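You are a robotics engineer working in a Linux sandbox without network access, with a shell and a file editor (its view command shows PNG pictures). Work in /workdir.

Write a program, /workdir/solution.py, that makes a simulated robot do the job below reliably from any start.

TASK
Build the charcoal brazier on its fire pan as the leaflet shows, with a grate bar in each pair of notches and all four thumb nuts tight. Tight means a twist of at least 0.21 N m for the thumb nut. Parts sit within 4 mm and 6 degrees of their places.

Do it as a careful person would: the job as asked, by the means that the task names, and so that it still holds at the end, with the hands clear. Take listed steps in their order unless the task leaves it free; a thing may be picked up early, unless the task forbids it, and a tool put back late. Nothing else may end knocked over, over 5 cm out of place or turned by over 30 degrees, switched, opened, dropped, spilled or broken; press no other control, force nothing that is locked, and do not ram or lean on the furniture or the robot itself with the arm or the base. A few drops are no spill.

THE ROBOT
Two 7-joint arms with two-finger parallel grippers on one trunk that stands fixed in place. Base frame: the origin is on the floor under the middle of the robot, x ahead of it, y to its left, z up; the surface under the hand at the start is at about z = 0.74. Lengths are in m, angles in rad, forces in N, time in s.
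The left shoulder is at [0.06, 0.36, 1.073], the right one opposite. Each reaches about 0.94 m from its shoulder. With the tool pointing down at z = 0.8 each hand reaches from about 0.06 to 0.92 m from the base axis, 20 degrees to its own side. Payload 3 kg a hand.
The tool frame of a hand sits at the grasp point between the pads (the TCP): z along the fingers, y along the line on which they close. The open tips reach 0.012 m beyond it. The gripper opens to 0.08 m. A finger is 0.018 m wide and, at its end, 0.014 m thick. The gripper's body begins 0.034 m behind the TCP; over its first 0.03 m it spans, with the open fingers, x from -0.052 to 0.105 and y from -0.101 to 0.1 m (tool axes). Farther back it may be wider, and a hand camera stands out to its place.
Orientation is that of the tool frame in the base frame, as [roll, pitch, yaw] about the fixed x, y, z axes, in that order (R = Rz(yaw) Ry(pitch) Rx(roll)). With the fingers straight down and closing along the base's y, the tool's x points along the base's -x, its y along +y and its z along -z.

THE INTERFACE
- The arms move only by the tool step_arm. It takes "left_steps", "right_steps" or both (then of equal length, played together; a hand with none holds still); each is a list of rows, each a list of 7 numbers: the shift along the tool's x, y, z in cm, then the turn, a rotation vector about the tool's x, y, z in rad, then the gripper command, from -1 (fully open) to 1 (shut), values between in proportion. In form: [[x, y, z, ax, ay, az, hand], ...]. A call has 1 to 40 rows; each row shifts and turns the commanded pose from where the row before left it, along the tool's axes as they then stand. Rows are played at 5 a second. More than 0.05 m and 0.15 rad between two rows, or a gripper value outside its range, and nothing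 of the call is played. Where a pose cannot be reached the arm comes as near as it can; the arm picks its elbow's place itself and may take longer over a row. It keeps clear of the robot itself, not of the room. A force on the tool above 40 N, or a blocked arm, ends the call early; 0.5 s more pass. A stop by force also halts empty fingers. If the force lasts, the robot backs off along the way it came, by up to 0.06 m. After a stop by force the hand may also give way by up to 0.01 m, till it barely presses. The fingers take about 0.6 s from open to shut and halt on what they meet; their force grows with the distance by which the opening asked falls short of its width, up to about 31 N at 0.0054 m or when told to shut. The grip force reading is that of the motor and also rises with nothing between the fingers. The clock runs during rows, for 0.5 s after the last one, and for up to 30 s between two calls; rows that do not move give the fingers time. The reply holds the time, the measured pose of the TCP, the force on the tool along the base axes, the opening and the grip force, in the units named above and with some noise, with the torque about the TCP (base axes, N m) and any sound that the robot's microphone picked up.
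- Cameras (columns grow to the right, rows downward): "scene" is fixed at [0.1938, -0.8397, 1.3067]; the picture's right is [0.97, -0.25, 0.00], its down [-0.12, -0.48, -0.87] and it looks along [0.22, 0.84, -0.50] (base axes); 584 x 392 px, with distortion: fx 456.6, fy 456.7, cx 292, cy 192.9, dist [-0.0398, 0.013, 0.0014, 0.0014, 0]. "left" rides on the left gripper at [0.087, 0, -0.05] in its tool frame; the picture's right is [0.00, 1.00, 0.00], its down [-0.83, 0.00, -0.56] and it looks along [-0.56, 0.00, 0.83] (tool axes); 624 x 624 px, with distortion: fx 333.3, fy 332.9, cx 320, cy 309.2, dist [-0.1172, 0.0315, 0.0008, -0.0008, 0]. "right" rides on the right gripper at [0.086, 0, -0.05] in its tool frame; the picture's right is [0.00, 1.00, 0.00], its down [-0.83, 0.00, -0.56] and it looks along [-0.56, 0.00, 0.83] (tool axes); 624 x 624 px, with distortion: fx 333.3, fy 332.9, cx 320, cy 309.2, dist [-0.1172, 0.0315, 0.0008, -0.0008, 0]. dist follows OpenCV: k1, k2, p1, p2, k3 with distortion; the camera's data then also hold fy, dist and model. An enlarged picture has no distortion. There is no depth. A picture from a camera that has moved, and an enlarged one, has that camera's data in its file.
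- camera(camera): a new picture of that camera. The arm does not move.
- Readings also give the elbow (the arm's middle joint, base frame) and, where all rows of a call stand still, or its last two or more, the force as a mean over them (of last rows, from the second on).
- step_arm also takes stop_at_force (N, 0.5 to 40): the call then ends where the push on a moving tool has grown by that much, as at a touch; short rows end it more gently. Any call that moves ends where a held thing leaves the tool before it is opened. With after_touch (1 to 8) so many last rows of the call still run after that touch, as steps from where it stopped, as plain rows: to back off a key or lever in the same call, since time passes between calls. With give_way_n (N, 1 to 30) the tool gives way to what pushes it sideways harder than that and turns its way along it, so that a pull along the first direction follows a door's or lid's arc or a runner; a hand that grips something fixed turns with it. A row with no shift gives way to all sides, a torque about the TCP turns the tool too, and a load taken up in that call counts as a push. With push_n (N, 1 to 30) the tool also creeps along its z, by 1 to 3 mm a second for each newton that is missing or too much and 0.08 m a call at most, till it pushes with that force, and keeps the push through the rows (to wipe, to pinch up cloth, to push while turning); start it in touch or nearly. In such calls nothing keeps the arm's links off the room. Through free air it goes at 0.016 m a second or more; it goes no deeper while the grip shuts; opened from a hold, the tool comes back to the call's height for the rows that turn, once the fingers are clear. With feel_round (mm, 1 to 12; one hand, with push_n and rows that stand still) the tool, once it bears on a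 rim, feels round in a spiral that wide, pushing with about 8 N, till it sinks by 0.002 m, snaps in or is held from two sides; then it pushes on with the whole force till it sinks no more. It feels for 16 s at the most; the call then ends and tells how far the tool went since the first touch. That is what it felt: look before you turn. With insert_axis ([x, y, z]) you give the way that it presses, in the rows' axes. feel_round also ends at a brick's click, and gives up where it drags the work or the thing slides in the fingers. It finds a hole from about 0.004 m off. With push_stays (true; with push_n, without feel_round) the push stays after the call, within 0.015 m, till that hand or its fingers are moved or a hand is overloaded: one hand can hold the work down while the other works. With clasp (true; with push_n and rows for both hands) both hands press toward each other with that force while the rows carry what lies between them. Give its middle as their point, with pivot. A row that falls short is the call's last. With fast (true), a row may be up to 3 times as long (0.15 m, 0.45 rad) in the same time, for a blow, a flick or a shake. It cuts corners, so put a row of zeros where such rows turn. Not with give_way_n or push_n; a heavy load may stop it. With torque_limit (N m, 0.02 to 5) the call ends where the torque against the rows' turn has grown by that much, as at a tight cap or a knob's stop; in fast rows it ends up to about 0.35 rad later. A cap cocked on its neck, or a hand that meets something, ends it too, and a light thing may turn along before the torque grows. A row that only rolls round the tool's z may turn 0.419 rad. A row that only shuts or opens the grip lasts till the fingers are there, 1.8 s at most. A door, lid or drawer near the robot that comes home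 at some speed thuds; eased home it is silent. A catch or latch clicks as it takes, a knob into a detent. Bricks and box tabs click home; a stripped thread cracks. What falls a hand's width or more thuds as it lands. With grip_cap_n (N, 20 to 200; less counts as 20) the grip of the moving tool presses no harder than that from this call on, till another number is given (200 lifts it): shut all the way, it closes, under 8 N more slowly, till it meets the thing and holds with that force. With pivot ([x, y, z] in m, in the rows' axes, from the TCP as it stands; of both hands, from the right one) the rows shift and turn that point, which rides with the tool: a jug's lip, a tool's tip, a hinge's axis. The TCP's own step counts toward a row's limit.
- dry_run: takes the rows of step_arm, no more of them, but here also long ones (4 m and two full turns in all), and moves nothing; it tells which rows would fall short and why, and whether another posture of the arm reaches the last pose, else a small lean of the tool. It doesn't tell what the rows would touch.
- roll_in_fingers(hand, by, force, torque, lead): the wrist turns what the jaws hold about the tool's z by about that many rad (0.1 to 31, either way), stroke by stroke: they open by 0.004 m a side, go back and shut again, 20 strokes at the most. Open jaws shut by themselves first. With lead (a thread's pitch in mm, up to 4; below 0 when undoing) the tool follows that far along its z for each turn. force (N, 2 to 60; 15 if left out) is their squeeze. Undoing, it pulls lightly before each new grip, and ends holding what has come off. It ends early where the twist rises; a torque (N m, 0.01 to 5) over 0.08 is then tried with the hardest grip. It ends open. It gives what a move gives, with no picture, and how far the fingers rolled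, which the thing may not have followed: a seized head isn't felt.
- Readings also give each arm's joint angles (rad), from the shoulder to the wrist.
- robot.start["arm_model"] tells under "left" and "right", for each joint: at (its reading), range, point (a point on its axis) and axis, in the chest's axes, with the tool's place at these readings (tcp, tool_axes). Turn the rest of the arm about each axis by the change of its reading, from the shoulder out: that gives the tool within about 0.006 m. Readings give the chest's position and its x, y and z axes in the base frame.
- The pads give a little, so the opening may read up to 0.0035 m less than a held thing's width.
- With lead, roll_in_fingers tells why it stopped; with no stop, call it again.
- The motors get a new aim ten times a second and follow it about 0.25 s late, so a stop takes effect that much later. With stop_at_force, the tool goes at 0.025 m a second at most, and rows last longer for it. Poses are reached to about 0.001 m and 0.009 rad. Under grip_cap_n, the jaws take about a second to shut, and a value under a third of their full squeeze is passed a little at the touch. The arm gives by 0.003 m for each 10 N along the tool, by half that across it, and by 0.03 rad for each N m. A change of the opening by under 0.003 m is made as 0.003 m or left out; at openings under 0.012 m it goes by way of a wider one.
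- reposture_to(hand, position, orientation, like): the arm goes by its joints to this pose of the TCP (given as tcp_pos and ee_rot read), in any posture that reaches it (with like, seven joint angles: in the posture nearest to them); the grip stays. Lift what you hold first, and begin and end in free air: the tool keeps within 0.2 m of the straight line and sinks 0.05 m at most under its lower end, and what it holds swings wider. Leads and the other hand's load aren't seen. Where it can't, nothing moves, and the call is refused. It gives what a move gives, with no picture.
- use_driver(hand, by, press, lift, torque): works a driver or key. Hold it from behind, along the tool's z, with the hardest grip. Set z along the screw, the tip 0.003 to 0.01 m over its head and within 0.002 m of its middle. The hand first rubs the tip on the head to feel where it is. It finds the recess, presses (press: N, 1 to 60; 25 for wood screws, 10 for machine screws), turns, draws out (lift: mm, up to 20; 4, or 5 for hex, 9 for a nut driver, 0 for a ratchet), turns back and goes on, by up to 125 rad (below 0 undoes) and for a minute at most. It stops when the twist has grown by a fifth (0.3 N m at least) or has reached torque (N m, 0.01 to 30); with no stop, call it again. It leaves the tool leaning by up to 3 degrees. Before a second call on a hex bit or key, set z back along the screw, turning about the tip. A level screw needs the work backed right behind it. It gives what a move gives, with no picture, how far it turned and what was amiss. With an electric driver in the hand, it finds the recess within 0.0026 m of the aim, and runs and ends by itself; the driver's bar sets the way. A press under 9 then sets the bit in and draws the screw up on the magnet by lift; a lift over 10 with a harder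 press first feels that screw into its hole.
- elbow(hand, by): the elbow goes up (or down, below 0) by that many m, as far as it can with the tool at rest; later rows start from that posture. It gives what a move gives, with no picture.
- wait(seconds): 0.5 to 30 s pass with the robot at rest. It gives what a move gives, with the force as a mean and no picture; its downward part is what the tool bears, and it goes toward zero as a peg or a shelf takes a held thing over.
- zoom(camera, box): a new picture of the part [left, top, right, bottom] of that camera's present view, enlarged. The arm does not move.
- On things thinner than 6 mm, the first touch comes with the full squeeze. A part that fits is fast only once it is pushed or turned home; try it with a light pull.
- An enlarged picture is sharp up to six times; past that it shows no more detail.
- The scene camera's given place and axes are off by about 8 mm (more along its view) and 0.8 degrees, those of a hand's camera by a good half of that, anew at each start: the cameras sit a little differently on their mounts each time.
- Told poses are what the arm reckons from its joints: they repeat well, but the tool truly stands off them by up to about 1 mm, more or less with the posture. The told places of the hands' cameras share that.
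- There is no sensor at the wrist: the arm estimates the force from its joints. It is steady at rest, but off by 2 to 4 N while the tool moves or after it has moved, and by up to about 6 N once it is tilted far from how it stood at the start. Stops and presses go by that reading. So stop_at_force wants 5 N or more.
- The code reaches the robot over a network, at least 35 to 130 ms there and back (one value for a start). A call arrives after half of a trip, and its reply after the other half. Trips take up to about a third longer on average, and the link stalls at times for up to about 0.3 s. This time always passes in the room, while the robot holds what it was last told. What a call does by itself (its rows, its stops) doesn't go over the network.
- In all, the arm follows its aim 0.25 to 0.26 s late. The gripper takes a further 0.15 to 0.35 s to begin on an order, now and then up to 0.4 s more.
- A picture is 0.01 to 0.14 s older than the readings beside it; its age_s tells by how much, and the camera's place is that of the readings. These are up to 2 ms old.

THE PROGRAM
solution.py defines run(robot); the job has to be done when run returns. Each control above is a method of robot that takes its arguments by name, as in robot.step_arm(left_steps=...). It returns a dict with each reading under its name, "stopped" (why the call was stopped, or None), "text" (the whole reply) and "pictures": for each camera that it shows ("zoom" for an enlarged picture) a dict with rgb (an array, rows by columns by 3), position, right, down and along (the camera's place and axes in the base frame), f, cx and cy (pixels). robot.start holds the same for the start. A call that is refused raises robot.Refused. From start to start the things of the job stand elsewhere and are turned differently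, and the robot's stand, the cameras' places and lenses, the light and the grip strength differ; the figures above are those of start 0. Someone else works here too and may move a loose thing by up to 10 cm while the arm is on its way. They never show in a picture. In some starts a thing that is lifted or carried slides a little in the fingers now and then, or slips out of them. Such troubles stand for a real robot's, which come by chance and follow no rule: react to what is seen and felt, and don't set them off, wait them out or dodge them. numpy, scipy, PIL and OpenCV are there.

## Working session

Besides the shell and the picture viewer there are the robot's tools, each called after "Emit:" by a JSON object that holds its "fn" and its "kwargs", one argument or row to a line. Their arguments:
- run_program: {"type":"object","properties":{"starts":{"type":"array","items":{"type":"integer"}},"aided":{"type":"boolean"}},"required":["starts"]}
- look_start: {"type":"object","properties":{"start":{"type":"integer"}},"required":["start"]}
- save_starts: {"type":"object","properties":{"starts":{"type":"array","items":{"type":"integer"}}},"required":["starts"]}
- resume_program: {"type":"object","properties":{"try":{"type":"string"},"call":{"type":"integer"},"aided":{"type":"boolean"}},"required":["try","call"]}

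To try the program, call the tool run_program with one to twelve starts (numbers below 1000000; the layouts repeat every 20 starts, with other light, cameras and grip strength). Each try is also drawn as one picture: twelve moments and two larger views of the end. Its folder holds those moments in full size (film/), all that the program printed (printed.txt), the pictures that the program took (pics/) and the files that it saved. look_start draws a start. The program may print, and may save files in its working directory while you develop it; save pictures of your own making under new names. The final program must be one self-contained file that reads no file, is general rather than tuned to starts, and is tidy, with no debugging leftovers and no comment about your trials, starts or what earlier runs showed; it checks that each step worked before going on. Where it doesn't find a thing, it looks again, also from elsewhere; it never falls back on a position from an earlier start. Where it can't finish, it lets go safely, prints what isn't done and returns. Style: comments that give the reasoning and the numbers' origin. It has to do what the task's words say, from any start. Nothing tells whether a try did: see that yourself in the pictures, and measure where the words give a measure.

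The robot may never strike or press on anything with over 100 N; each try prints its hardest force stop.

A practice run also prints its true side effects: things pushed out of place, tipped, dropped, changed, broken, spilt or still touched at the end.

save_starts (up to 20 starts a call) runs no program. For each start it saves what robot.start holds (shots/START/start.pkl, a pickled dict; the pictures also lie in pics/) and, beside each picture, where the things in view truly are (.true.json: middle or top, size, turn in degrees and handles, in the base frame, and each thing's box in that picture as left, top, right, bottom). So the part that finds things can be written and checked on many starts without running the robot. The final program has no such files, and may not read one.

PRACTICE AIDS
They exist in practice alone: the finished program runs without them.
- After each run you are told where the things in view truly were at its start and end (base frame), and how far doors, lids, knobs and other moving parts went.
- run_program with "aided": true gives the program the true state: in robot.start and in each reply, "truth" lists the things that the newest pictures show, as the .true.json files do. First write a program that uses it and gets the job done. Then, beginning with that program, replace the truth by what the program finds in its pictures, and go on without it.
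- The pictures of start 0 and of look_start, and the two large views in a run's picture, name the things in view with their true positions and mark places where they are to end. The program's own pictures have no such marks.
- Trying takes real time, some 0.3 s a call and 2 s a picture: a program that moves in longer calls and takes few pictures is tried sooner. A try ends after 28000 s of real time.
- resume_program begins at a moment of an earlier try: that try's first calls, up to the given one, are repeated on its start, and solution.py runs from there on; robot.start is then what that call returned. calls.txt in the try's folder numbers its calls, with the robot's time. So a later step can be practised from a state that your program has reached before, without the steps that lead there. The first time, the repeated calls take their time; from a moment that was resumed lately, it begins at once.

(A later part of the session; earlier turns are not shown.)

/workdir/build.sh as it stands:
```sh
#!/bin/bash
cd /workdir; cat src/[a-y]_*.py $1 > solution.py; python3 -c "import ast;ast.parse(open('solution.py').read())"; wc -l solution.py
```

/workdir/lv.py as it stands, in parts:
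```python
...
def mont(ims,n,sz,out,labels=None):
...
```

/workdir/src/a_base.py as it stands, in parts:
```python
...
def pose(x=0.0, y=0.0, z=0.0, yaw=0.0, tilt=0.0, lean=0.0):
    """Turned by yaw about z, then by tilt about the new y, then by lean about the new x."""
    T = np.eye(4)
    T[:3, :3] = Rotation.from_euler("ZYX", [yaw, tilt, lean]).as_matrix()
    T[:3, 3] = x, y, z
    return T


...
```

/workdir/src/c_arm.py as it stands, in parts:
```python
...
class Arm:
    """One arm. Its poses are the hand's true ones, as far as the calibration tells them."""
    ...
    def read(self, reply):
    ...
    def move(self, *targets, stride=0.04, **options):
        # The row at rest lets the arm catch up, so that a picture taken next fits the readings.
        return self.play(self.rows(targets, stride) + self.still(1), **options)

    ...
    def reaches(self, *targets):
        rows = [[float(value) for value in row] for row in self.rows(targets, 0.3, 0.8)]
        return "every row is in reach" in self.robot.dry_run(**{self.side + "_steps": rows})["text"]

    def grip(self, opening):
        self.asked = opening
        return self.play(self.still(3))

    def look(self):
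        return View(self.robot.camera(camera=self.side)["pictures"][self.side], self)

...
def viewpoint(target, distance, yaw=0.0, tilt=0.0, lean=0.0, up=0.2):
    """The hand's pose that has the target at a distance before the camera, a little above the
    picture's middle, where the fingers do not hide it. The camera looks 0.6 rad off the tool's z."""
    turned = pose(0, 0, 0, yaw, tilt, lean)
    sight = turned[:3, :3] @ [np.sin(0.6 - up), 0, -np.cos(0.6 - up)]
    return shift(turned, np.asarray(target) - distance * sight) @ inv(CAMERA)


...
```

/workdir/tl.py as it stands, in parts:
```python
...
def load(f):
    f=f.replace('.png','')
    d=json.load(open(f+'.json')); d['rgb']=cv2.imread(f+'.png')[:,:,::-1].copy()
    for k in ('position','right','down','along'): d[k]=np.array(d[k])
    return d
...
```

```bash
cd /workdir && cat src/c_arm.py src/z_test.py dev.py lv.py
```

```text
# ---------------------------------------------------------------- moving

OVER = np.diag([-1.0, 1.0, -1.0])  # from the tool's axes to the hand's and back
OPEN = 0.08
CAMERA = pose(-0.087, 0, 0.05)  # the camera's place on the hand


class Arm:
    """One arm. Its poses are the hand's true ones, as far as the calibration tells them."""

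    def __init__(self, robot, side):
        self.robot, self.side = robot, side
        self.sign = 1 if side == "left" else -1
        self.model = robot.start["arm_model"][side]
        self.chest = np.array(robot.start["chest position"])
        self.shoulder = self.chest + self.model["point"][0]
        self.errors = np.zeros(13)
        self.held = None  # the shape in the fingers and its pose in the hand's frame
        self.read(robot.start)
        self.asked = min(self.opening, OPEN)

    def read(self, reply):
        self.told = np.eye(4)
        self.told[:3, :3] = Rotation.from_euler("xyz", reply[self.side + "_ee_rot"]).as_matrix() @ OVER
        self.told[:3, 3] = reply[self.side + "_tcp_pos"]
        self.joints = np.array(reply[self.side + "_joint angles"])
        self.opening = reply[self.side + "_width"]
        self.force = np.array(reply[self.side + "_contact_force"])
        self.torque = np.array(reply[self.side + "_ft_torque"])
        return reply

    def joint_axes(self):
        """For each joint, the [shift, turn] in the base frame that one radian of it gives the hand."""
        T, twists = pose(*self.chest), []
        for axis, point, turn in zip(self.model["axis"], self.model["point"], self.joints - self.model["at"]):
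            direction = T[:3, :3] @ axis
            twists.append(np.r_[np.cross(apply(T, point), direction), direction])
            T = T @ pose(*point) @ nudge(np.r_[0, 0, 0, np.array(axis) * turn]) @ inv(pose(*point))
        return np.array(twists)

    @property
    def T(self):
        return nudge(self.errors[6:] @ self.joint_axes()) @ self.told

    def wrist_roll(self, T):
        """The last joint's angle from the middle of its range, roughly, for a hand that points down."""
        bearing = np.arctan2(*(T[:3, 3] - self.shoulder)[1::-1])
        return wrap(self.sign * (yaw_of(T) - bearing) - np.mean(self.model["range"][6]))

    def between(self, A, B, stride, swing=0.14):
        """Poses from A to B, A left out. The yaw goes the way round that the wrist allows."""
        turn = angles(B) - angles(A)
        rolled = self.sign * (self.wrist_roll(B) - self.wrist_roll(A))
        turn[0] = rolled + wrap(turn[0] - rolled)
        count = int(max(np.linalg.norm(B[:3, 3] - A[:3, 3]) / stride, np.abs(turn).sum() / swing)) + 1
        return [pose(*(A[:3, 3] + (B[:3, 3] - A[:3, 3]) * k), *(angles(A) + turn * k))
                for k in np.arange(1, count + 1) / count]

    def rows(self, targets, stride, swing=0.14):
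        poses = [self.T]
        for target in targets:
            poses += self.between(poses[-1], target, stride, swing)
        steps = [inv(A) @ B for A, B in zip(poses, poses[1:])]
        return [[*(OVER @ S[:3, 3] * 100), *(OVER @ Rotation.from_matrix(S[:3, :3]).as_rotvec()), self.command()]
                for S in steps]

    def command(self):
        return 1 - 2 * self.asked / OPEN

    def play(self, rows, **options):
        """Play rows; returns why they were stopped, or None."""
        for first in range(0, len(rows), 40):
            chunk = [[float(value) for value in row] for row in rows[first:first + 40]]
            reply = self.read(self.robot.step_arm(**{self.side + "_steps": chunk}, **options))
            if reply["stopped"]:
                return reply["stopped"]
        return None

    def still(self, count):
        return [[0, 0, 0, 0, 0, 0, self.command()]] * count

    def move(self, *targets, stride=0.04, **options):
        # The row at rest lets the arm catch up, so that a picture taken next fits the readings.
        return self.play(self.rows(targets, stride) + self.still(1), **options)

    def settle(self, target):
        """The joints' friction leaves the hand up to 1 mm off; a second try takes most of that out."""
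        stopped = None
        for _ in range(4):
            distance, angle = apart(self.T, target)
            if stopped or (distance < 0.3 * MM and angle < 0.003):
                break
            stopped = self.move(target, stride=0.02)
        return stopped

    def reaches(self, *targets):
        rows = [[float(value) for value in row] for row in self.rows(targets, 0.3, 0.8)]
        return "every row is in reach" in self.robot.dry_run(**{self.side + "_steps": rows})["text"]

    def grip(self, opening):
        self.asked = opening
        return self.play(self.still(3))

    def look(self):
        return View(self.robot.camera(camera=self.side)["pictures"][self.side], self)

    def zoom(self, view, points, margin):
        """An enlarged picture of some points and a margin round them, from a view just taken."""
        points = np.reshape(points, (-1, 3))
        size = view.rgb.shape[0]
        uv = view.project(points).clip(0, size)
        # Past six times there is no more detail.
        half = np.clip(np.ptp(uv, axis=0).max() / 2 + margin * view.scale(points).max(), size / 12, size / 2)
        middle = ((uv.min(0) + uv.max(0)) / 2).clip(half, size - half)
        frame = [int(value) for value in (*(middle - half), *(middle + half))]
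        return View(self.robot.zoom(camera=self.side, box=frame)["pictures"]["zoom"], self)


def viewpoint(target, distance, yaw=0.0, tilt=0.0, lean=0.0, up=0.2):
    """The hand's pose that has the target at a distance before the camera, a little above the
    picture's middle, where the fingers do not hide it. The camera looks 0.6 rad off the tool's z."""
    turned = pose(0, 0, 0, yaw, tilt, lean)
    sight = turned[:3, :3] @ [np.sin(0.6 - up), 0, -np.cos(0.6 - up)]
    return shift(turned, np.asarray(target) - distance * sight) @ inv(CAMERA)


def calibrate(arm, pan, sightings):
    """Solve for the errors of the arm's camera and joints, and for the pan's place, such that
    the stud tips fall on the pixels where they were seen. Returns each sighting's misfit."""
    spread = np.r_[np.full(3, 6 * MM), np.full(3, 0.01), np.full(7, 0.002), 0.05, 0.05, STUD_SPREAD, 0.2]
    start = pan.T

    def misfit(x):
        x = x * spread
        pan.T = pose(start[0, 3] + x[13], start[1, 3] + x[14], TABLE_Z + x[15], yaw_of(start) + x[16])
        tips = [stud.at for stud in studs_of(pan)]
        rows = []
        for view, index, pixel in sightings:
            view.correct(x[:13])
            rows.append((view.project(tips[index]) - pixel) / view.scale(tips[index]))
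        return np.array(rows)

    def cost(x):
        # A sighting is good to about 0.15 mm; one that is far off is a false match and counts little.
        rows = misfit(x) / (0.15 * MM)
        size = np.linalg.norm(rows, axis=1, keepdims=True) + 1e-9
        return np.r_[(rows / size * np.sqrt(2 * soft ** 2 * (np.hypot(1, size / soft) - 1))).ravel(), x]

    x = np.r_[arm.errors, 0, 0, 0, 0] / spread
    for soft in (10, 1):
        x = least_squares(cost, x, max_nfev=25).x
    arm.errors = (x * spread)[:13]
    return np.linalg.norm(misfit(x), axis=1)
STUD_SPREAD = 0.01

import pickle, time
np.set_printoptions(precision=4, suppress=True, linewidth=200)
def dump(view): return dict(view.__dict__, arm=view.arm.side, fields={})
def run(robot):
    L, R = Arm(robot,'left'), Arm(robot,'right')
    out={'survey':[], 'cal':{}, 'model':robot.start['arm_model']}
    def park(a): a.move(pose(0.38, a.sign*0.58, 1.12))
    for a in (L,R): a.move(pose(*a.T[:2,3],1.12))
    park(R)
    L.move(viewpoint((0.45,0.08,TABLE_Z),0.48,tilt=0.2))
    v=L.look()
    x,y,yaw,sc=Plan([v],TABLE_Z+0.031,(0.15,-0.3),(0.8,0.5),0.003).matches(PAN.edges,np.radians(np.arange(-90,90,2)),1,(0.05,0.05))[0]
    T,q=fit([v],PAN,pose(x,y,TABLE_Z,yaw),[0.006,0.006,0.015,0,0,0.03],step=0.002)
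    pan=Thing(PAN,pose(T[0,3],T[1,3],TABLE_Z,yaw_of(T)))
    for a in (L,R):
        s=-a.sign; sight=[]; t0=time.time()
        mid=pan.at+[0,0,STUD_TOP]
        st=studs_of(pan)
        plan=[(mid,0.27,0,0.35,0,range(4)),(mid,0.27,s*np.pi/2,0.35,0,range(4)),(mid,0.27,s*np.pi,0.35,0,range(4)),(mid,0.27,s*np.pi/2,-0.1,0.0,range(4)),(mid,0.27,0,-0.1,0,range(4))]
        plan+=[(st[i].at,0.14,s*yw,0,0,[i]) for i,yw in ((0,0),(1,np.pi/2),(3,np.pi),(2,np.pi/2))]
        for tgt,d,yaw,tilt,lean,ids in plan:
            H=viewpoint(tgt,d,yaw,tilt,lean,up=0.2 if d>0.2 else 0.05)
            if not a.reaches(H): print('no reach',H[:3,3]); continue
            print(a.side,H[:3,3],a.move(H),a.joints, end=' ')
            v=a.look()
            for i in ids:
                stud=studs_of(pan)[i]
                if not v.shows(stud.at): print('hid',end=' '); continue
                z=a.zoom(v,stud.at,0.02)
                r=0.016 if len(sight)<8 else 0.008
                T,q=fit([z],STUD,stud.T,[r,r,0,0,0,0],step=0.4*MM)
                print(round(q,2),end=' ')
                if q>0.4: sight.append((z,i,z.project(T[:3,3])))
            print()
            res=calibrate(a,pan,sight)
        print(a.side,'err',a.errors*1000,'pan',pan.at,yaw_of(pan.T),'res',np.round(res*1000,2),time.time()-t0)
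        out['cal'][a.side]=([(dump(z),i,p) for z,i,p in sight],a.errors,pan.T)
        pan.T[2,3]=TABLE_Z
        a.move(pose(*a.T[:2,3],1.1,yaw_of(a.T)))
        for x,y in (((0.60,0.2),(0.36,0.2),(0.36,0.5),(0.62,0.5)) if a is L else ((0.58,-0.08),(0.36,-0.08),(0.36,-0.38),(0.58,-0.38))):
            a.move(pose(x+0.066,y,1.10,0,0.33)); out['survey'].append(dump(a.look()))
        park(a)
    out['truth']=robot.start.get('truth')
    pickle.dump(out,open('log.pkl','wb'))
import glob, pickle, numpy as np, cv2, sys
np.set_printoptions(precision=4, suppress=True, linewidth=200)
exec(''.join(open(f).read() for f in sorted(glob.glob('src/[a-y]_*.py'))), globals())
from lv import mont
FLIPD=np.diag([-1.,1,-1])
class FakeArm:
    def __init__(s,l,errors=None):
        s.told=np.eye(4); s.told[:3,:3]=l['R']@FLIPD; s.told[:3,3]=l['p']; s.opening=l['w']; s.errors=np.zeros(13) if errors is None else errors
    def joint_axes(s): return np.zeros((7,6))
def draw(view,things,screens=(),col=(0,255,255),im=None):
    im=((view.rgb/255.)**0.75*255).astype(np.uint8) if im is None else im
    for t in things:
        e=view.edges_of(t.shape,t.T,[s for s in screens if s is not t])
        for u,v in view.project(apply(t.T,e[:,:3])): cv2.circle(im,(int(u*16),int(v*16)),12,col,-1,cv2.LINE_AA,4)
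    return im
import sys, pickle, cv2, numpy as np
def mont(ims,n,sz,out,labels=None):
    o=[]
    for i,im in enumerate(ims):
        if im.ndim==2: im=np.dstack([im]*3)
        h,w=im.shape[:2]; k=sz/max(h,w)
        im=cv2.resize(np.ascontiguousarray(im[:,:,::-1]),None,fx=k,fy=k,interpolation=cv2.INTER_AREA if k<1 else cv2.INTER_CUBIC)
        c=np.zeros((sz,sz,3),np.uint8); c[:im.shape[0],:im.shape[1]]=im[:sz,:sz]
        cv2.putText(c,labels[i] if labels else str(i),(3,14),0,0.45,(0,0,255),1); o.append(c)
    while len(o)%n: o.append(o[0]*0)
    cv2.imwrite(out,np.vstack([np.hstack(o[i:i+n]) for i in range(0,len(o),n)]))
if __name__=='__main__':
    L=pickle.load(open(sys.argv[1],'rb')); tag=sys.argv[2]
    S=[(i,l) for i,l in enumerate(L) if l['tag'].startswith(tag)]
    mont([l['rgb'] for i,l in S],int(sys.argv[3]),int(sys.argv[4]),sys.argv[5],[f"{i} {l['tag']}" for i,l in S])
```

View /workdir/start0/pics/000_scene.png

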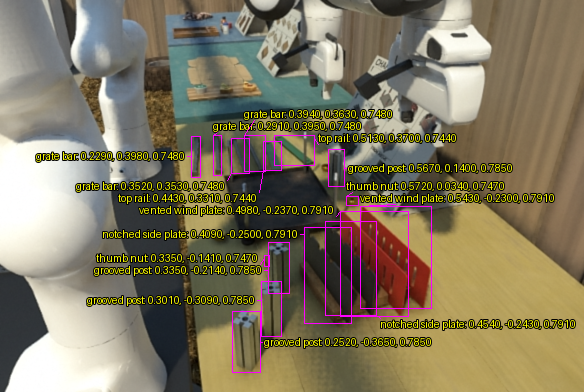

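```bash
cd /workdir && python3 - <<'E'
import pickle
from lv import mont
o=pickle.load(open('runs/007_start11/log.pkl','rb'))
mont([v['rgb'] for v in o['survey']],4,400,'tmp/s11.png')
for t in o['truth']: print(t)
E
```

```text
{'name': 'grooved post', 'centre': [0.595, 0.03, 0.785], 'size': [0.026, 0.026, 0.09], 'yaw': 28.0, 'tilt': 0, 'foot_top_z': [0.74, 0.83]}
{'name': 'grate bar', 'centre': [0.241, 0.198, 0.748], 'size': [0.248, 0.016, 0.016], 'yaw': 86.0, 'tilt': 0, 'foot_top_z': [0.74, 0.756]}
{'name': 'grooved post', 'centre': [0.48, -0.109, 0.785], 'size': [0.026, 0.026, 0.09], 'yaw': 20.0, 'tilt': 0, 'foot_top_z': [0.74, 0.83]}
{'name': 'grate bar', 'centre': [0.291, 0.381, 0.748], 'size': [0.248, 0.016, 0.016], 'yaw': -93.0, 'tilt': 0, 'foot_top_z': [0.74, 0.756]}
{'name': 'grooved post', 'centre': [0.393, -0.387, 0.785], 'size': [0.026, 0.026, 0.09], 'yaw': -85.0, 'tilt': 0, 'foot_top_z': [0.74, 0.83]}
{'name': 'grate bar', 'centre': [0.34, 0.386, 0.748], 'size': [0.248, 0.016, 0.016], 'yaw': -90.0, 'tilt': 0, 'foot_top_z': [0.74, 0.756]}
{'name': 'grooved post', 'centre': [0.336, -0.332, 0.785], 'size': [0.026, 0.026, 0.09], 'yaw': 148.0, 'tilt': 0, 'foot_top_z': [0.74, 0.83]}
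{'name': 'grate bar', 'centre': [0.378, 0.356, 0.748], 'size': [0.248, 0.016, 0.016], 'yaw': -89.0, 'tilt': 0, 'foot_top_z': [0.74, 0.756]}
{'name': 'vented wind plate', 'centre': [0.512, -0.252, 0.791], 'size': [0.214, 0.003, 0.086], 'yaw': -101.0, 'tilt': 0, 'foot_top_z': [0.748, 0.834]}
{'name': 'notched side plate', 'centre': [0.423, -0.235, 0.791], 'size': [0.174, 0.003, 0.086], 'yaw': -101.0, 'tilt': 0, 'foot_top_z': [0.748, 0.834]}
{'name': 'top rail', 'centre': [0.427, 0.358, 0.744], 'size': [0.216, 0.026, 0.008], 'yaw': -92.0, 'tilt': 0, 'foot_top_z': [0.74, 0.748]}
{'name': 'vented wind plate', 'centre': [0.556, -0.26, 0.791], 'size': [0.214, 0.003, 0.086], 'yaw': -101.0, 'tilt': 0, 'foot_top_z': [0.748, 0.834]}
{'name': 'notched side plate', 'centre': [0.468, -0.243, 0.791], 'size': [0.174, 0.003, 0.086], 'yaw': -101.0, 'tilt': 0, 'foot_top_z': [0.748, 0.834]}
{'name': 'top rail', 'centre': [0.502, 0.359, 0.744], 'size': [0.216, 0.026, 0.008], 'yaw': -76.0, 'tilt': 0, 'foot_top_z': [0.74, 0.748]}
{'name': 'thumb nut', 'centre': [0.602, 0.25, 0.747], 'size': [0.029, 0.029, 0.014], 'yaw': -171.0, 'tilt': 0, 'foot_top_z': [0.74, 0.754]}
{'name': 'thumb nut', 'centre': [0.335, -0.145, 0.747], 'size': [0.029, 0.029, 0.014], 'yaw': -28.0, 'tilt': 0, 'foot_top_z': [0.74, 0.754]}
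```

View /workdir/tmp/s11.png

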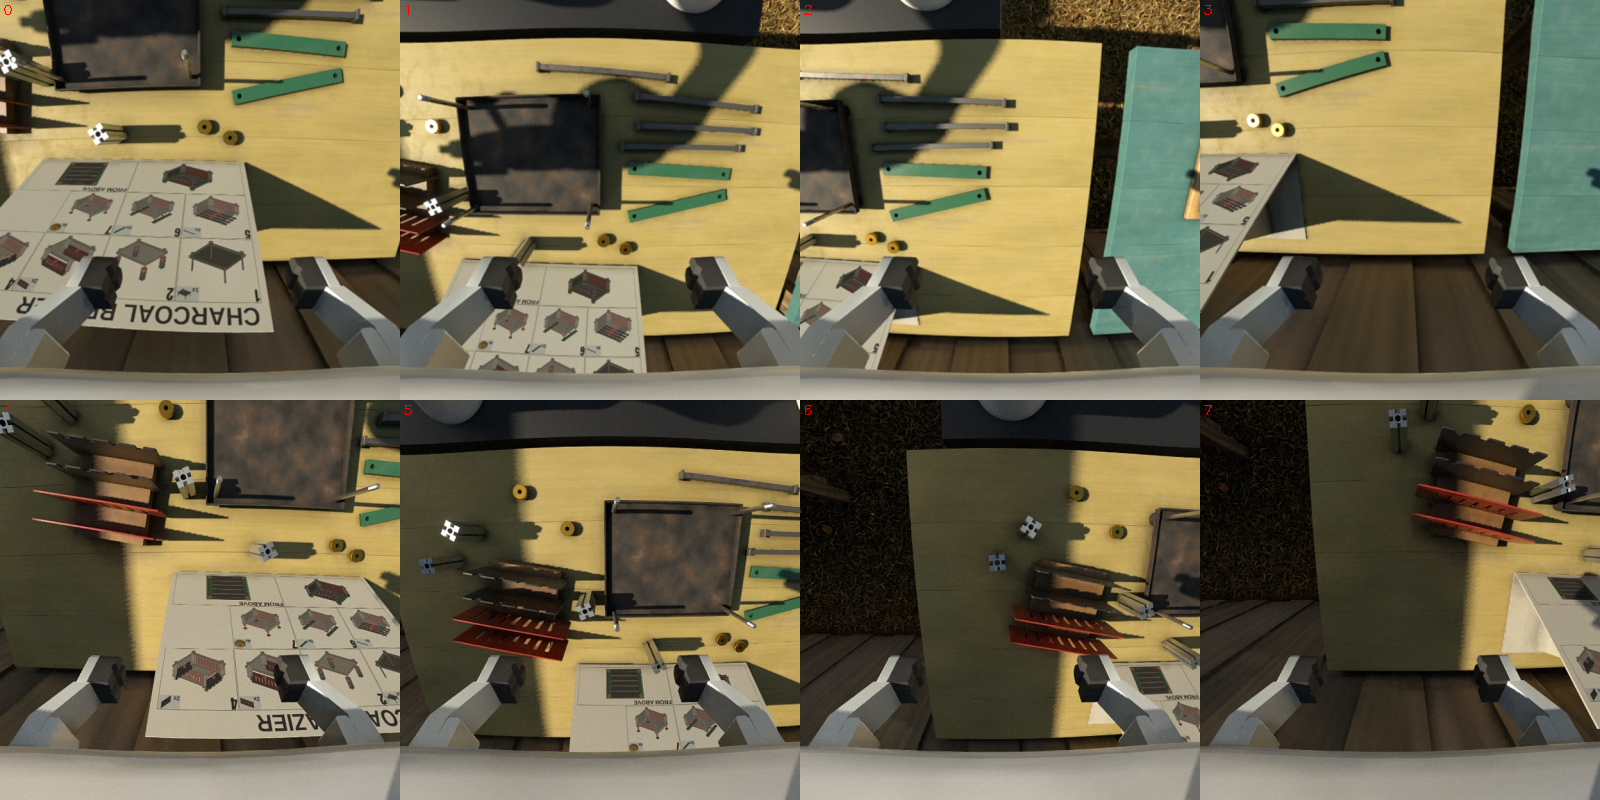

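```bash
cd /workdir && python3 - <<'E'
import json,glob
for s in range(20):
    T={}
    for f in glob.glob(f'shots/{s}/pics/*.true.json'):
        d=json.load(open(f))
        L=d if isinstance(d,list) else d.get('things',d)
        for t in L:
            c=t.get('centre') or t.get('middle')
            T[(t['name'],tuple(c))]=t
    print(s,[(c[0],c[1],int(t['yaw'])%180) for (n,c),t in sorted(T.items()) if n=='grate bar'], [(c[0],c[1]) for (n,c),t in sorted(T.items()) if n=='top rail'])
E
```

```text
0 [(0.229, 0.398, 84), (0.291, 0.395, 85), (0.352, 0.353, 90), (0.394, 0.363, 91)] [(0.443, 0.331), (0.513, 0.37)]
1 [(0.293, 0.426, 96), (0.338, 0.405, 90), (0.387, 0.39, 93), (0.43, 0.422, 92)] [(0.478, 0.408), (0.654, 0.467)]
2 [(0.35, 0.335, 88), (0.388, 0.31, 90), (0.435, 0.292, 85), (0.497, 0.341, 87)] [(0.547, 0.311), (0.617, 0.414)]
3 [(0.277, 0.466, 90), (0.339, 0.411, 85), (0.391, 0.359, 86), (0.441, 0.366, 95)] [(0.493, 0.425), (0.56, 0.385)]
4 [(0.223, 0.329, 94), (0.281, 0.478, 92), (0.335, 0.468, 92), (0.38, 0.438, 93)] [(0.435, 0.573), (0.637, 0.548)]
5 [(0.322, 0.281, 92), (0.38, 0.36, 87), (0.433, 0.35, 85), (0.486, 0.346, 91)] [(0.528, 0.364), (0.59, 0.357)]
6 [(0.225, 0.128, 95), (0.284, 0.306, 88), (0.324, 0.29, 88), (0.369, 0.296, 91)] [(0.433, 0.245), (0.537, 0.359)]
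7 [(0.277, 0.419, 81), (0.338, 0.438, 88), (0.377, 0.431, 88), (0.437, 0.388, 89)] [(0.488, 0.46), (0.561, 0.398)]
8 [(0.339, 0.314, 91), (0.381, 0.329, 90), (0.42, 0.348, 90), (0.476, 0.295, 87)] [(0.555, 0.346), (0.801, 0.316)]
9 [(0.285, 0.333, 91), (0.331, 0.285, 86), (0.383, 0.331, 91), (0.427, 0.324, 90)] [(0.498, 0.337), (0.557, 0.34)]
10 [(0.299, 0.414, 90), (0.346, 0.346, 91), (0.388, 0.357, 90), (0.422, 0.39, 89)] [(0.476, 0.367), (0.559, 0.365)]
11 [(0.241, 0.198, 86), (0.291, 0.381, 87), (0.34, 0.386, 90), (0.378, 0.356, 91)] [(0.427, 0.358), (0.502, 0.359)]
12 [(0.225, 0.456, 98), (0.294, 0.483, 90), (0.336, 0.476, 93), (0.386, 0.47, 94)] [(0.437, 0.46), (0.598, 0.536)]
13 [(0.245, 0.259, 94), (0.297, 0.302, 93), (0.342, 0.298, 88), (0.39, 0.298, 89)] [(0.442, 0.305), (0.597, 0.362)]
14 [(0.238, 0.266, 102), (0.298, 0.374, 88), (0.338, 0.308, 92), (0.384, 0.286, 87)] [(0.439, 0.328), (0.535, 0.303)]
15 [(0.264, 0.411, 89), (0.335, 0.412, 85), (0.394, 0.438, 88), (0.445, 0.419, 94)] [(0.496, 0.434), (0.563, 0.396)]
16 [(0.241, 0.418, 96), (0.299, 0.411, 89), (0.34, 0.429, 87), (0.384, 0.41, 90)] [(0.436, 0.427), (0.579, 0.476)]
17 [(0.28, 0.445, 86), (0.336, 0.452, 85), (0.397, 0.387, 90), (0.444, 0.393, 91)] [(0.487, 0.41), (0.742, 0.433)]
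18 [(0.288, 0.413, 90), (0.344, 0.439, 93), (0.391, 0.413, 87), (0.434, 0.41, 90)] [(0.487, 0.412), (0.564, 0.413)]
19 [(0.277, 0.267, 92), (0.322, 0.298, 92), (0.37, 0.322, 87), (0.426, 0.33, 93)] [(0.498, 0.327), (0.563, 0.323)]
```

```bash
cd /workdir && sed -i '/^STUD_SPREAD = 0.01/d; s/STUD_SPREAD/MM/' src/c_arm.py && cat > src/z_reach.py <<'E'

import pickle
np.set_printoptions(precision=3, suppress=True, linewidth=200)
def dump(view): return dict(view.__dict__, arm=view.arm.side, fields={})
def run(robot):
    L, R = Arm(robot,'left'), Arm(robot,'right')
    for a in (L,R): a.move(pose(*a.T[:2,3],1.15))
    # hand pictures
    V=[]
    L.move(pose(0.5,0.12,1.0)); 
    for H in (viewpoint((0.5,0.12,1.03),0.35,np.pi/2,-0.9,up=0.1),):
        print(R.reaches(H)); R.move(H); V.append((dump(R.look()),L.T))
        L.move(pose(0.5,0.12,1.0,-np.pi/2)); V.append((dump(R.look()),L.T))
        L.grip(0.0); V.append((dump(R.look()),L.T))
        L.move(pose(0.5,0.12,1.0,0)); V.append((dump(R.look()),L.T))
    pickle.dump(V,open('hand.pkl','wb'))
    R.move(pose(0.5,-0.3,1.15)); R.move(pose(0.38,-0.58,1.12))
    f=open('reach.txt','w')
    L.grip(0.03)
    def dry(a,*T):
        rows = [[float(value) for value in row] for row in a.rows(T, 0.3, 0.8)]
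        return robot.dry_run(**{a.side + "_steps": rows})["text"]
    for yaw in (-np.pi/2,np.pi/2):
      L.move(pose(0.45,0.36,1.05,yaw))
      for tilt in (0,0.35,0.6,-0.2):
        for x,y in ((0.225,0.30),(0.225,0.40),(0.225,0.48),(0.26,0.30),(0.26,0.40),(0.26,0.48),(0.29,0.30),(0.29,0.40),(0.29,0.48)):
            t=dry(L,pose(x,y,0.85,yaw,tilt),pose(x,y,0.755,yaw,tilt))
            print('L',round(yaw,1),tilt,x,y,repr(t),file=f)
    L.move(pose(0.45,0.36,1.05,0))
    for tilt in (0.35,0.52,0.7):
        for x,y in ((0.205,0.30),(0.205,0.40),(0.205,0.48),(0.24,0.36),(0.27,0.36)):
            t=dry(L,pose(x,y,0.85,0,tilt),pose(x,y,0.757,0,tilt))
            print('L',0,tilt,x,y,repr(t),file=f)
    L.move(pose(0.45,0.6,1.15,0)); L.move(pose(0.25,0.85,1.15,0))
    for yaw in (np.pi/2,-np.pi/2):
      R.move(pose(0.45,0.0,1.1,yaw))
      for tilt in (0,0.35,-0.2):
        for x,y in ((0.225,0.27),(0.225,0.33),(0.225,0.40),(0.26,0.30),(0.26,0.40),(0.29,0.30),(0.29,0.40),(0.29,0.45)):
            t=dry(R,pose(x,y,0.95,yaw,tilt),pose(x,y,0.755,yaw,tilt))
            print('R',round(yaw,1),tilt,x,y,repr(t),file=f)
    f.close()
E
./build.sh src/z_reach.py
```

```text
644 solution.py
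```

Emit:
{"fn": "run_program", "kwargs": {
  "starts": [0],
  "aided": true
}}

```text
start 0: the program ran to its end; ended at 63 s after 157 calls; force stops 0; side effects: none; picture: runs/008_start0/film.png
truly, at the start (base frame, m): grooved post middle [0.567, 0.14, 0.785], turned 36.0 degrees; grate bar middle [0.229, 0.398, 0.748], turned -96.0 degrees; grooved post middle [0.301, -0.309, 0.785], turned -7.0 degrees; grate bar middle [0.291, 0.395, 0.748], turned -95.0 degrees; grooved post middle [0.252, -0.365, 0.785], turned 140.0 degrees; grate bar middle [0.352, 0.353, 0.748], turned -90.0 degrees; grooved post middle [0.335, -0.214, 0.785], turned -68.0 degrees; grate bar middle [0.394, 0.363, 0.748], turned -89.0 degrees; vented wind plate middle [0.498, -0.237, 0.791], turned -81.0 degrees; notched side plate middle [0.409, -0.25, 0.791], turned -81.0 degrees; top rail middle [0.443, 0.331, 0.744], turned -94.0 degrees; vented wind plate middle [0.543, -0.23, 0.791], turned -81.0 degrees; notched side plate middle [0.454, -0.243, 0.791], turned -81.0 degrees; top rail middle [0.513, 0.37, 0.744], turned -79.0 degrees; thumb nut middle [0.572, 0.034, 0.747], turned 57.0 degrees; thumb nut middle [0.335, -0.141, 0.747], turned 145.0 degrees
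truly, at the end (base frame, m): grooved post middle [0.567, 0.14, 0.785], turned 36.0 degrees; grate bar middle [0.229, 0.398, 0.748], turned -96.0 degrees; grooved post middle [0.301, -0.309, 0.785], turned -7.0 degrees; grate bar middle [0.291, 0.395, 0.748], turned -95.0 degrees; grooved post middle [0.252, -0.365, 0.785], turned 140.0 degrees; grate bar middle [0.352, 0.353, 0.748], turned -90.0 degrees; grooved post middle [0.335, -0.214, 0.785], turned -68.0 degrees; grate bar middle [0.394, 0.363, 0.748], turned -89.0 degrees; vented wind plate middle [0.498, -0.237, 0.791], turned -81.0 degrees; notched side plate middle [0.409, -0.25, 0.791], turned -81.0 degrees; top rail middle [0.443, 0.331, 0.744], turned -94.0 degrees; vented wind plate middle [0.543, -0.23, 0.791], turned -81.0 degrees; notched side plate middle [0.454, -0.243, 0.791], turned -81.0 degrees; top rail middle [0.513, 0.37, 0.744], turned -79.0 degrees; thumb nut middle [0.572, 0.034, 0.747], turned 57.0 degrees; thumb nut middle [0.335, -0.141, 0.747], turned 145.0 degrees
True
```

```bash
cd /workdir && head -3 runs/008_start0/reach.txt | cut -c1-900; python3 - <<'E'
import re,collections
D=collections.OrderedDict()
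for l in open('runs/008_start0/reach.txt'):
    p=l.split(' ',5); t=p[5]
    if 'every row is in reach' in t: r='ok'
    else:
        m=re.search(r'by ([\d.]+) m',t); r=(m.group(1) if m else '?')
        r+= 'B' if 'base' in t else ''
        r+= 'J'+''.join(re.findall(r'joint (\d)',t)[:1]) if 'joint' in t else ''
        r+= '*' if 'nother posture' in t and 'no other' not in t.lower() else ''
    D.setdefault(tuple(p[:3]),[]).append(f'{p[3]},{p[4]}:{r}')
for k,v in D.items(): print(*k,' '.join(v))
import pickle
from lv import mont
V=pickle.load(open('runs/008_start0/hand.pkl','rb'))
mont([v['rgb'] for v,_ in V],2,624,'tmp/hand.png')
E
```

```text
L -1.6 0 0.225 0.3 'left hand would fall short: row 2, 3 (row 2: joint 2, 4 at its end (1 is at the shoulder); short by 0.111 m and 0.0 rad; no clear posture reaches the last pose from here; it does with the tool turned by [0.0, 0.524, 0.0] rad about the base axes)'
L -1.6 0 0.225 0.4 'left hand would fall short: row 2, 3 (row 2: joint 2, 4 at its end (1 is at the shoulder); short by 0.111 m and 0.0 rad; no clear posture reaches the last pose from here; it does with the tool turned by [0.0, 0.524, 0.0] rad about the base axes)'
L -1.6 0 0.225 0.48 'left hand would fall short: row 2, 3 (row 2: joint 2, 4 at its end (1 is at the shoulder); short by 0.102 m and 0.0 rad; another posture of the arm reaches the last pose)'
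L -1.6 0 0.225,0.3:0.111BJ2 0.225,0.4:0.111BJ2 0.225,0.48:0.102J2* 0.26,0.3:0.076J2* 0.26,0.4:0.076J2* 0.26,0.48:0.057J2* 0.29,0.3:0.04J4* 0.29,0.4:0.04J2* 0.29,0.48:ok
L -1.6 0.35 0.225,0.3:0.112B 0.225,0.4:0.127B 0.225,0.48:0.123J2* 0.26,0.3:0.052J2* 0.26,0.4:0.082BJ2 0.26,0.48:0.086J2* 0.29,0.3:ok 0.29,0.4:0.063* 0.29,0.48:0.046J4*
L -1.6 0.6 0.225,0.3:0.075BJ2 0.225,0.4:0.122 0.225,0.48:0.138B 0.26,0.3:ok 0.26,0.4:0.088B 0.26,0.48:0.105* 0.29,0.3:ok 0.29,0.4:0.052* 0.29,0.48:0.067*
L -1.6 -0.2 0.225,0.3:0.113BJ2 0.225,0.4:0.104BJ2 0.225,0.48:0.08J2* 0.26,0.3:0.079J2* 0.26,0.4:0.067J2* 0.26,0.48:ok 0.29,0.3:0.044J4* 0.29,0.4:0.03J4* 0.29,0.48:ok
L 1.6 0 0.225,0.3:0.111BJ2 0.225,0.4:0.111BJ2 0.225,0.48:0.103J2* 0.26,0.3:0.076J4* 0.26,0.4:0.076J2* 0.26,0.48:0.057J2* 0.29,0.3:0.04J4* 0.29,0.4:0.041J2* 0.29,0.48:ok
L 1.6 0.35 0.225,0.3:0.113BJ2 0.225,0.4:0.096BJ2 0.225,0.48:0.021J2* 0.26,0.3:0.079J2* 0.26,0.4:0.056J2* 0.26,0.48:ok 0.29,0.3:0.045J4* 0.29,0.4:ok 0.29,0.48:ok
L 1.6 0.6 0.225,0.3:0.111J4 0.225,0.4:0.067BJ2 0.225,0.48:ok 0.26,0.3:0.078BJ4 0.26,0.4:ok 0.26,0.48:ok 0.29,0.3:0.04J4* 0.29,0.4:ok 0.29,0.48:ok
L 1.6 -0.2 0.225,0.3:0.106BJ2 0.225,0.4:0.115BJ2 0.225,0.48:0.117J2* 0.26,0.3:0.065J2* 0.26,0.4:0.08J2* 0.26,0.48:0.076J2* 0.29,0.3:0.019J4* 0.29,0.4:0.049J4* 0.29,0.48:0.033J4*
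L 0 0.35 0.205,0.3:0.058B 0.205,0.4:0.058BJ2 0.205,0.48:0.023J2* 0.24,0.36:ok 0.27,0.36:ok
L 0 0.52 0.205,0.3:ok 0.205,0.4:ok 0.205,0.48:ok 0.24,0.36:ok 0.27,0.36:ok
L 0 0.7 0.205,0.3:ok 0.205,0.4:ok 0.205,0.48:ok 0.24,0.36:ok 0.27,0.36:ok
R 1.6 0 0.225,0.27:0.034B 0.225,0.33:0.061B 0.225,0.4:0.059 0.26,0.3:ok 0.26,0.4:0.023* 0.29,0.3:ok 0.29,0.4:ok 0.29,0.45:0.054
R 1.6 0.35 0.225,0.27:0.049B 0.225,0.33:0.053 0.225,0.4:0.065 0.26,0.3:0.195* 0.26,0.4:0.069 0.29,0.3:ok 0.29,0.4:0.077 0.29,0.45:0.132
R 1.6 -0.2 0.225,0.27:0.018* 0.225,0.33:0.056B 0.225,0.4:0.06 0.26,0.3:ok 0.26,0.4:0.023* 0.29,0.3:ok 0.29,0.4:ok 0.29,0.45:0.049
R -1.6 0 0.225,0.27:0.028B 0.225,0.33:0.028B 0.225,0.4:0.05 0.26,0.3:ok 0.26,0.4:0.009* 0.29,0.3:ok 0.29,0.4:0.024* 0.29,0.45:0.052J3
R -1.6 0.35 0.225,0.27:0.037* 0.225,0.33:0.014B 0.225,0.4:0.048 0.26,0.3:ok 0.26,0.4:0.035B 0.29,0.3:ok 0.29,0.4:0.02* 0.29,0.45:0.033*
R -1.6 -0.2 0.225,0.27:0.022B 0.225,0.33:0.012 0.225,0.4:0.049 0.26,0.3:0.03* 0.26,0.4:0.035 0.29,0.3:ok 0.29,0.4:0.042BJ3 0.29,0.45:0.034J3
```

View /workdir/tmp/hand.png

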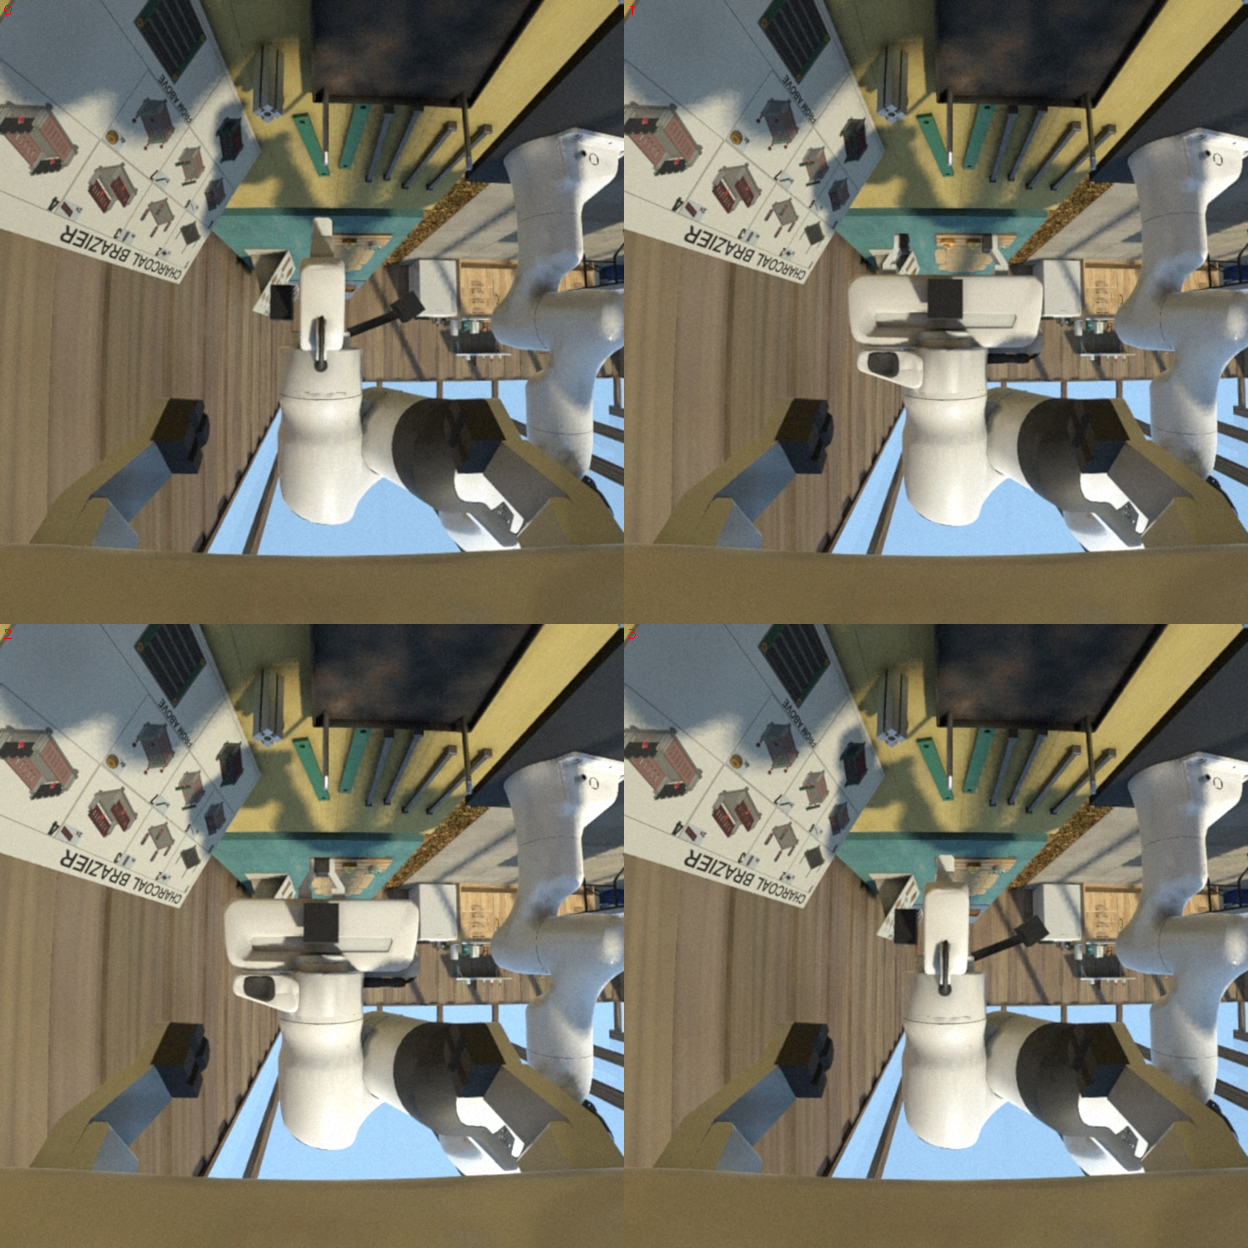

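```bash
cd /workdir && python3 - <<'E'
s=open('src/z_test.py').read()
s=s.replace("def run(robot):","def run(robot):\n    f=open('dbg.txt','w')\n    def print(*a,**k): __builtins__['print'](*a,**k,file=f,flush=True) if isinstance(__builtins__,dict) else __builtins__.print(*a,**k,file=f,flush=True)")
s=s.replace("if not a.reaches(H):","if np.linalg.norm((H[:3,3]-a.shoulder)[:2])<0.32 or not a.reaches(H):")
open('src/z_test.py','w').write(s)
E
./build.sh src/z_test.py
```

```text
650 solution.py
```

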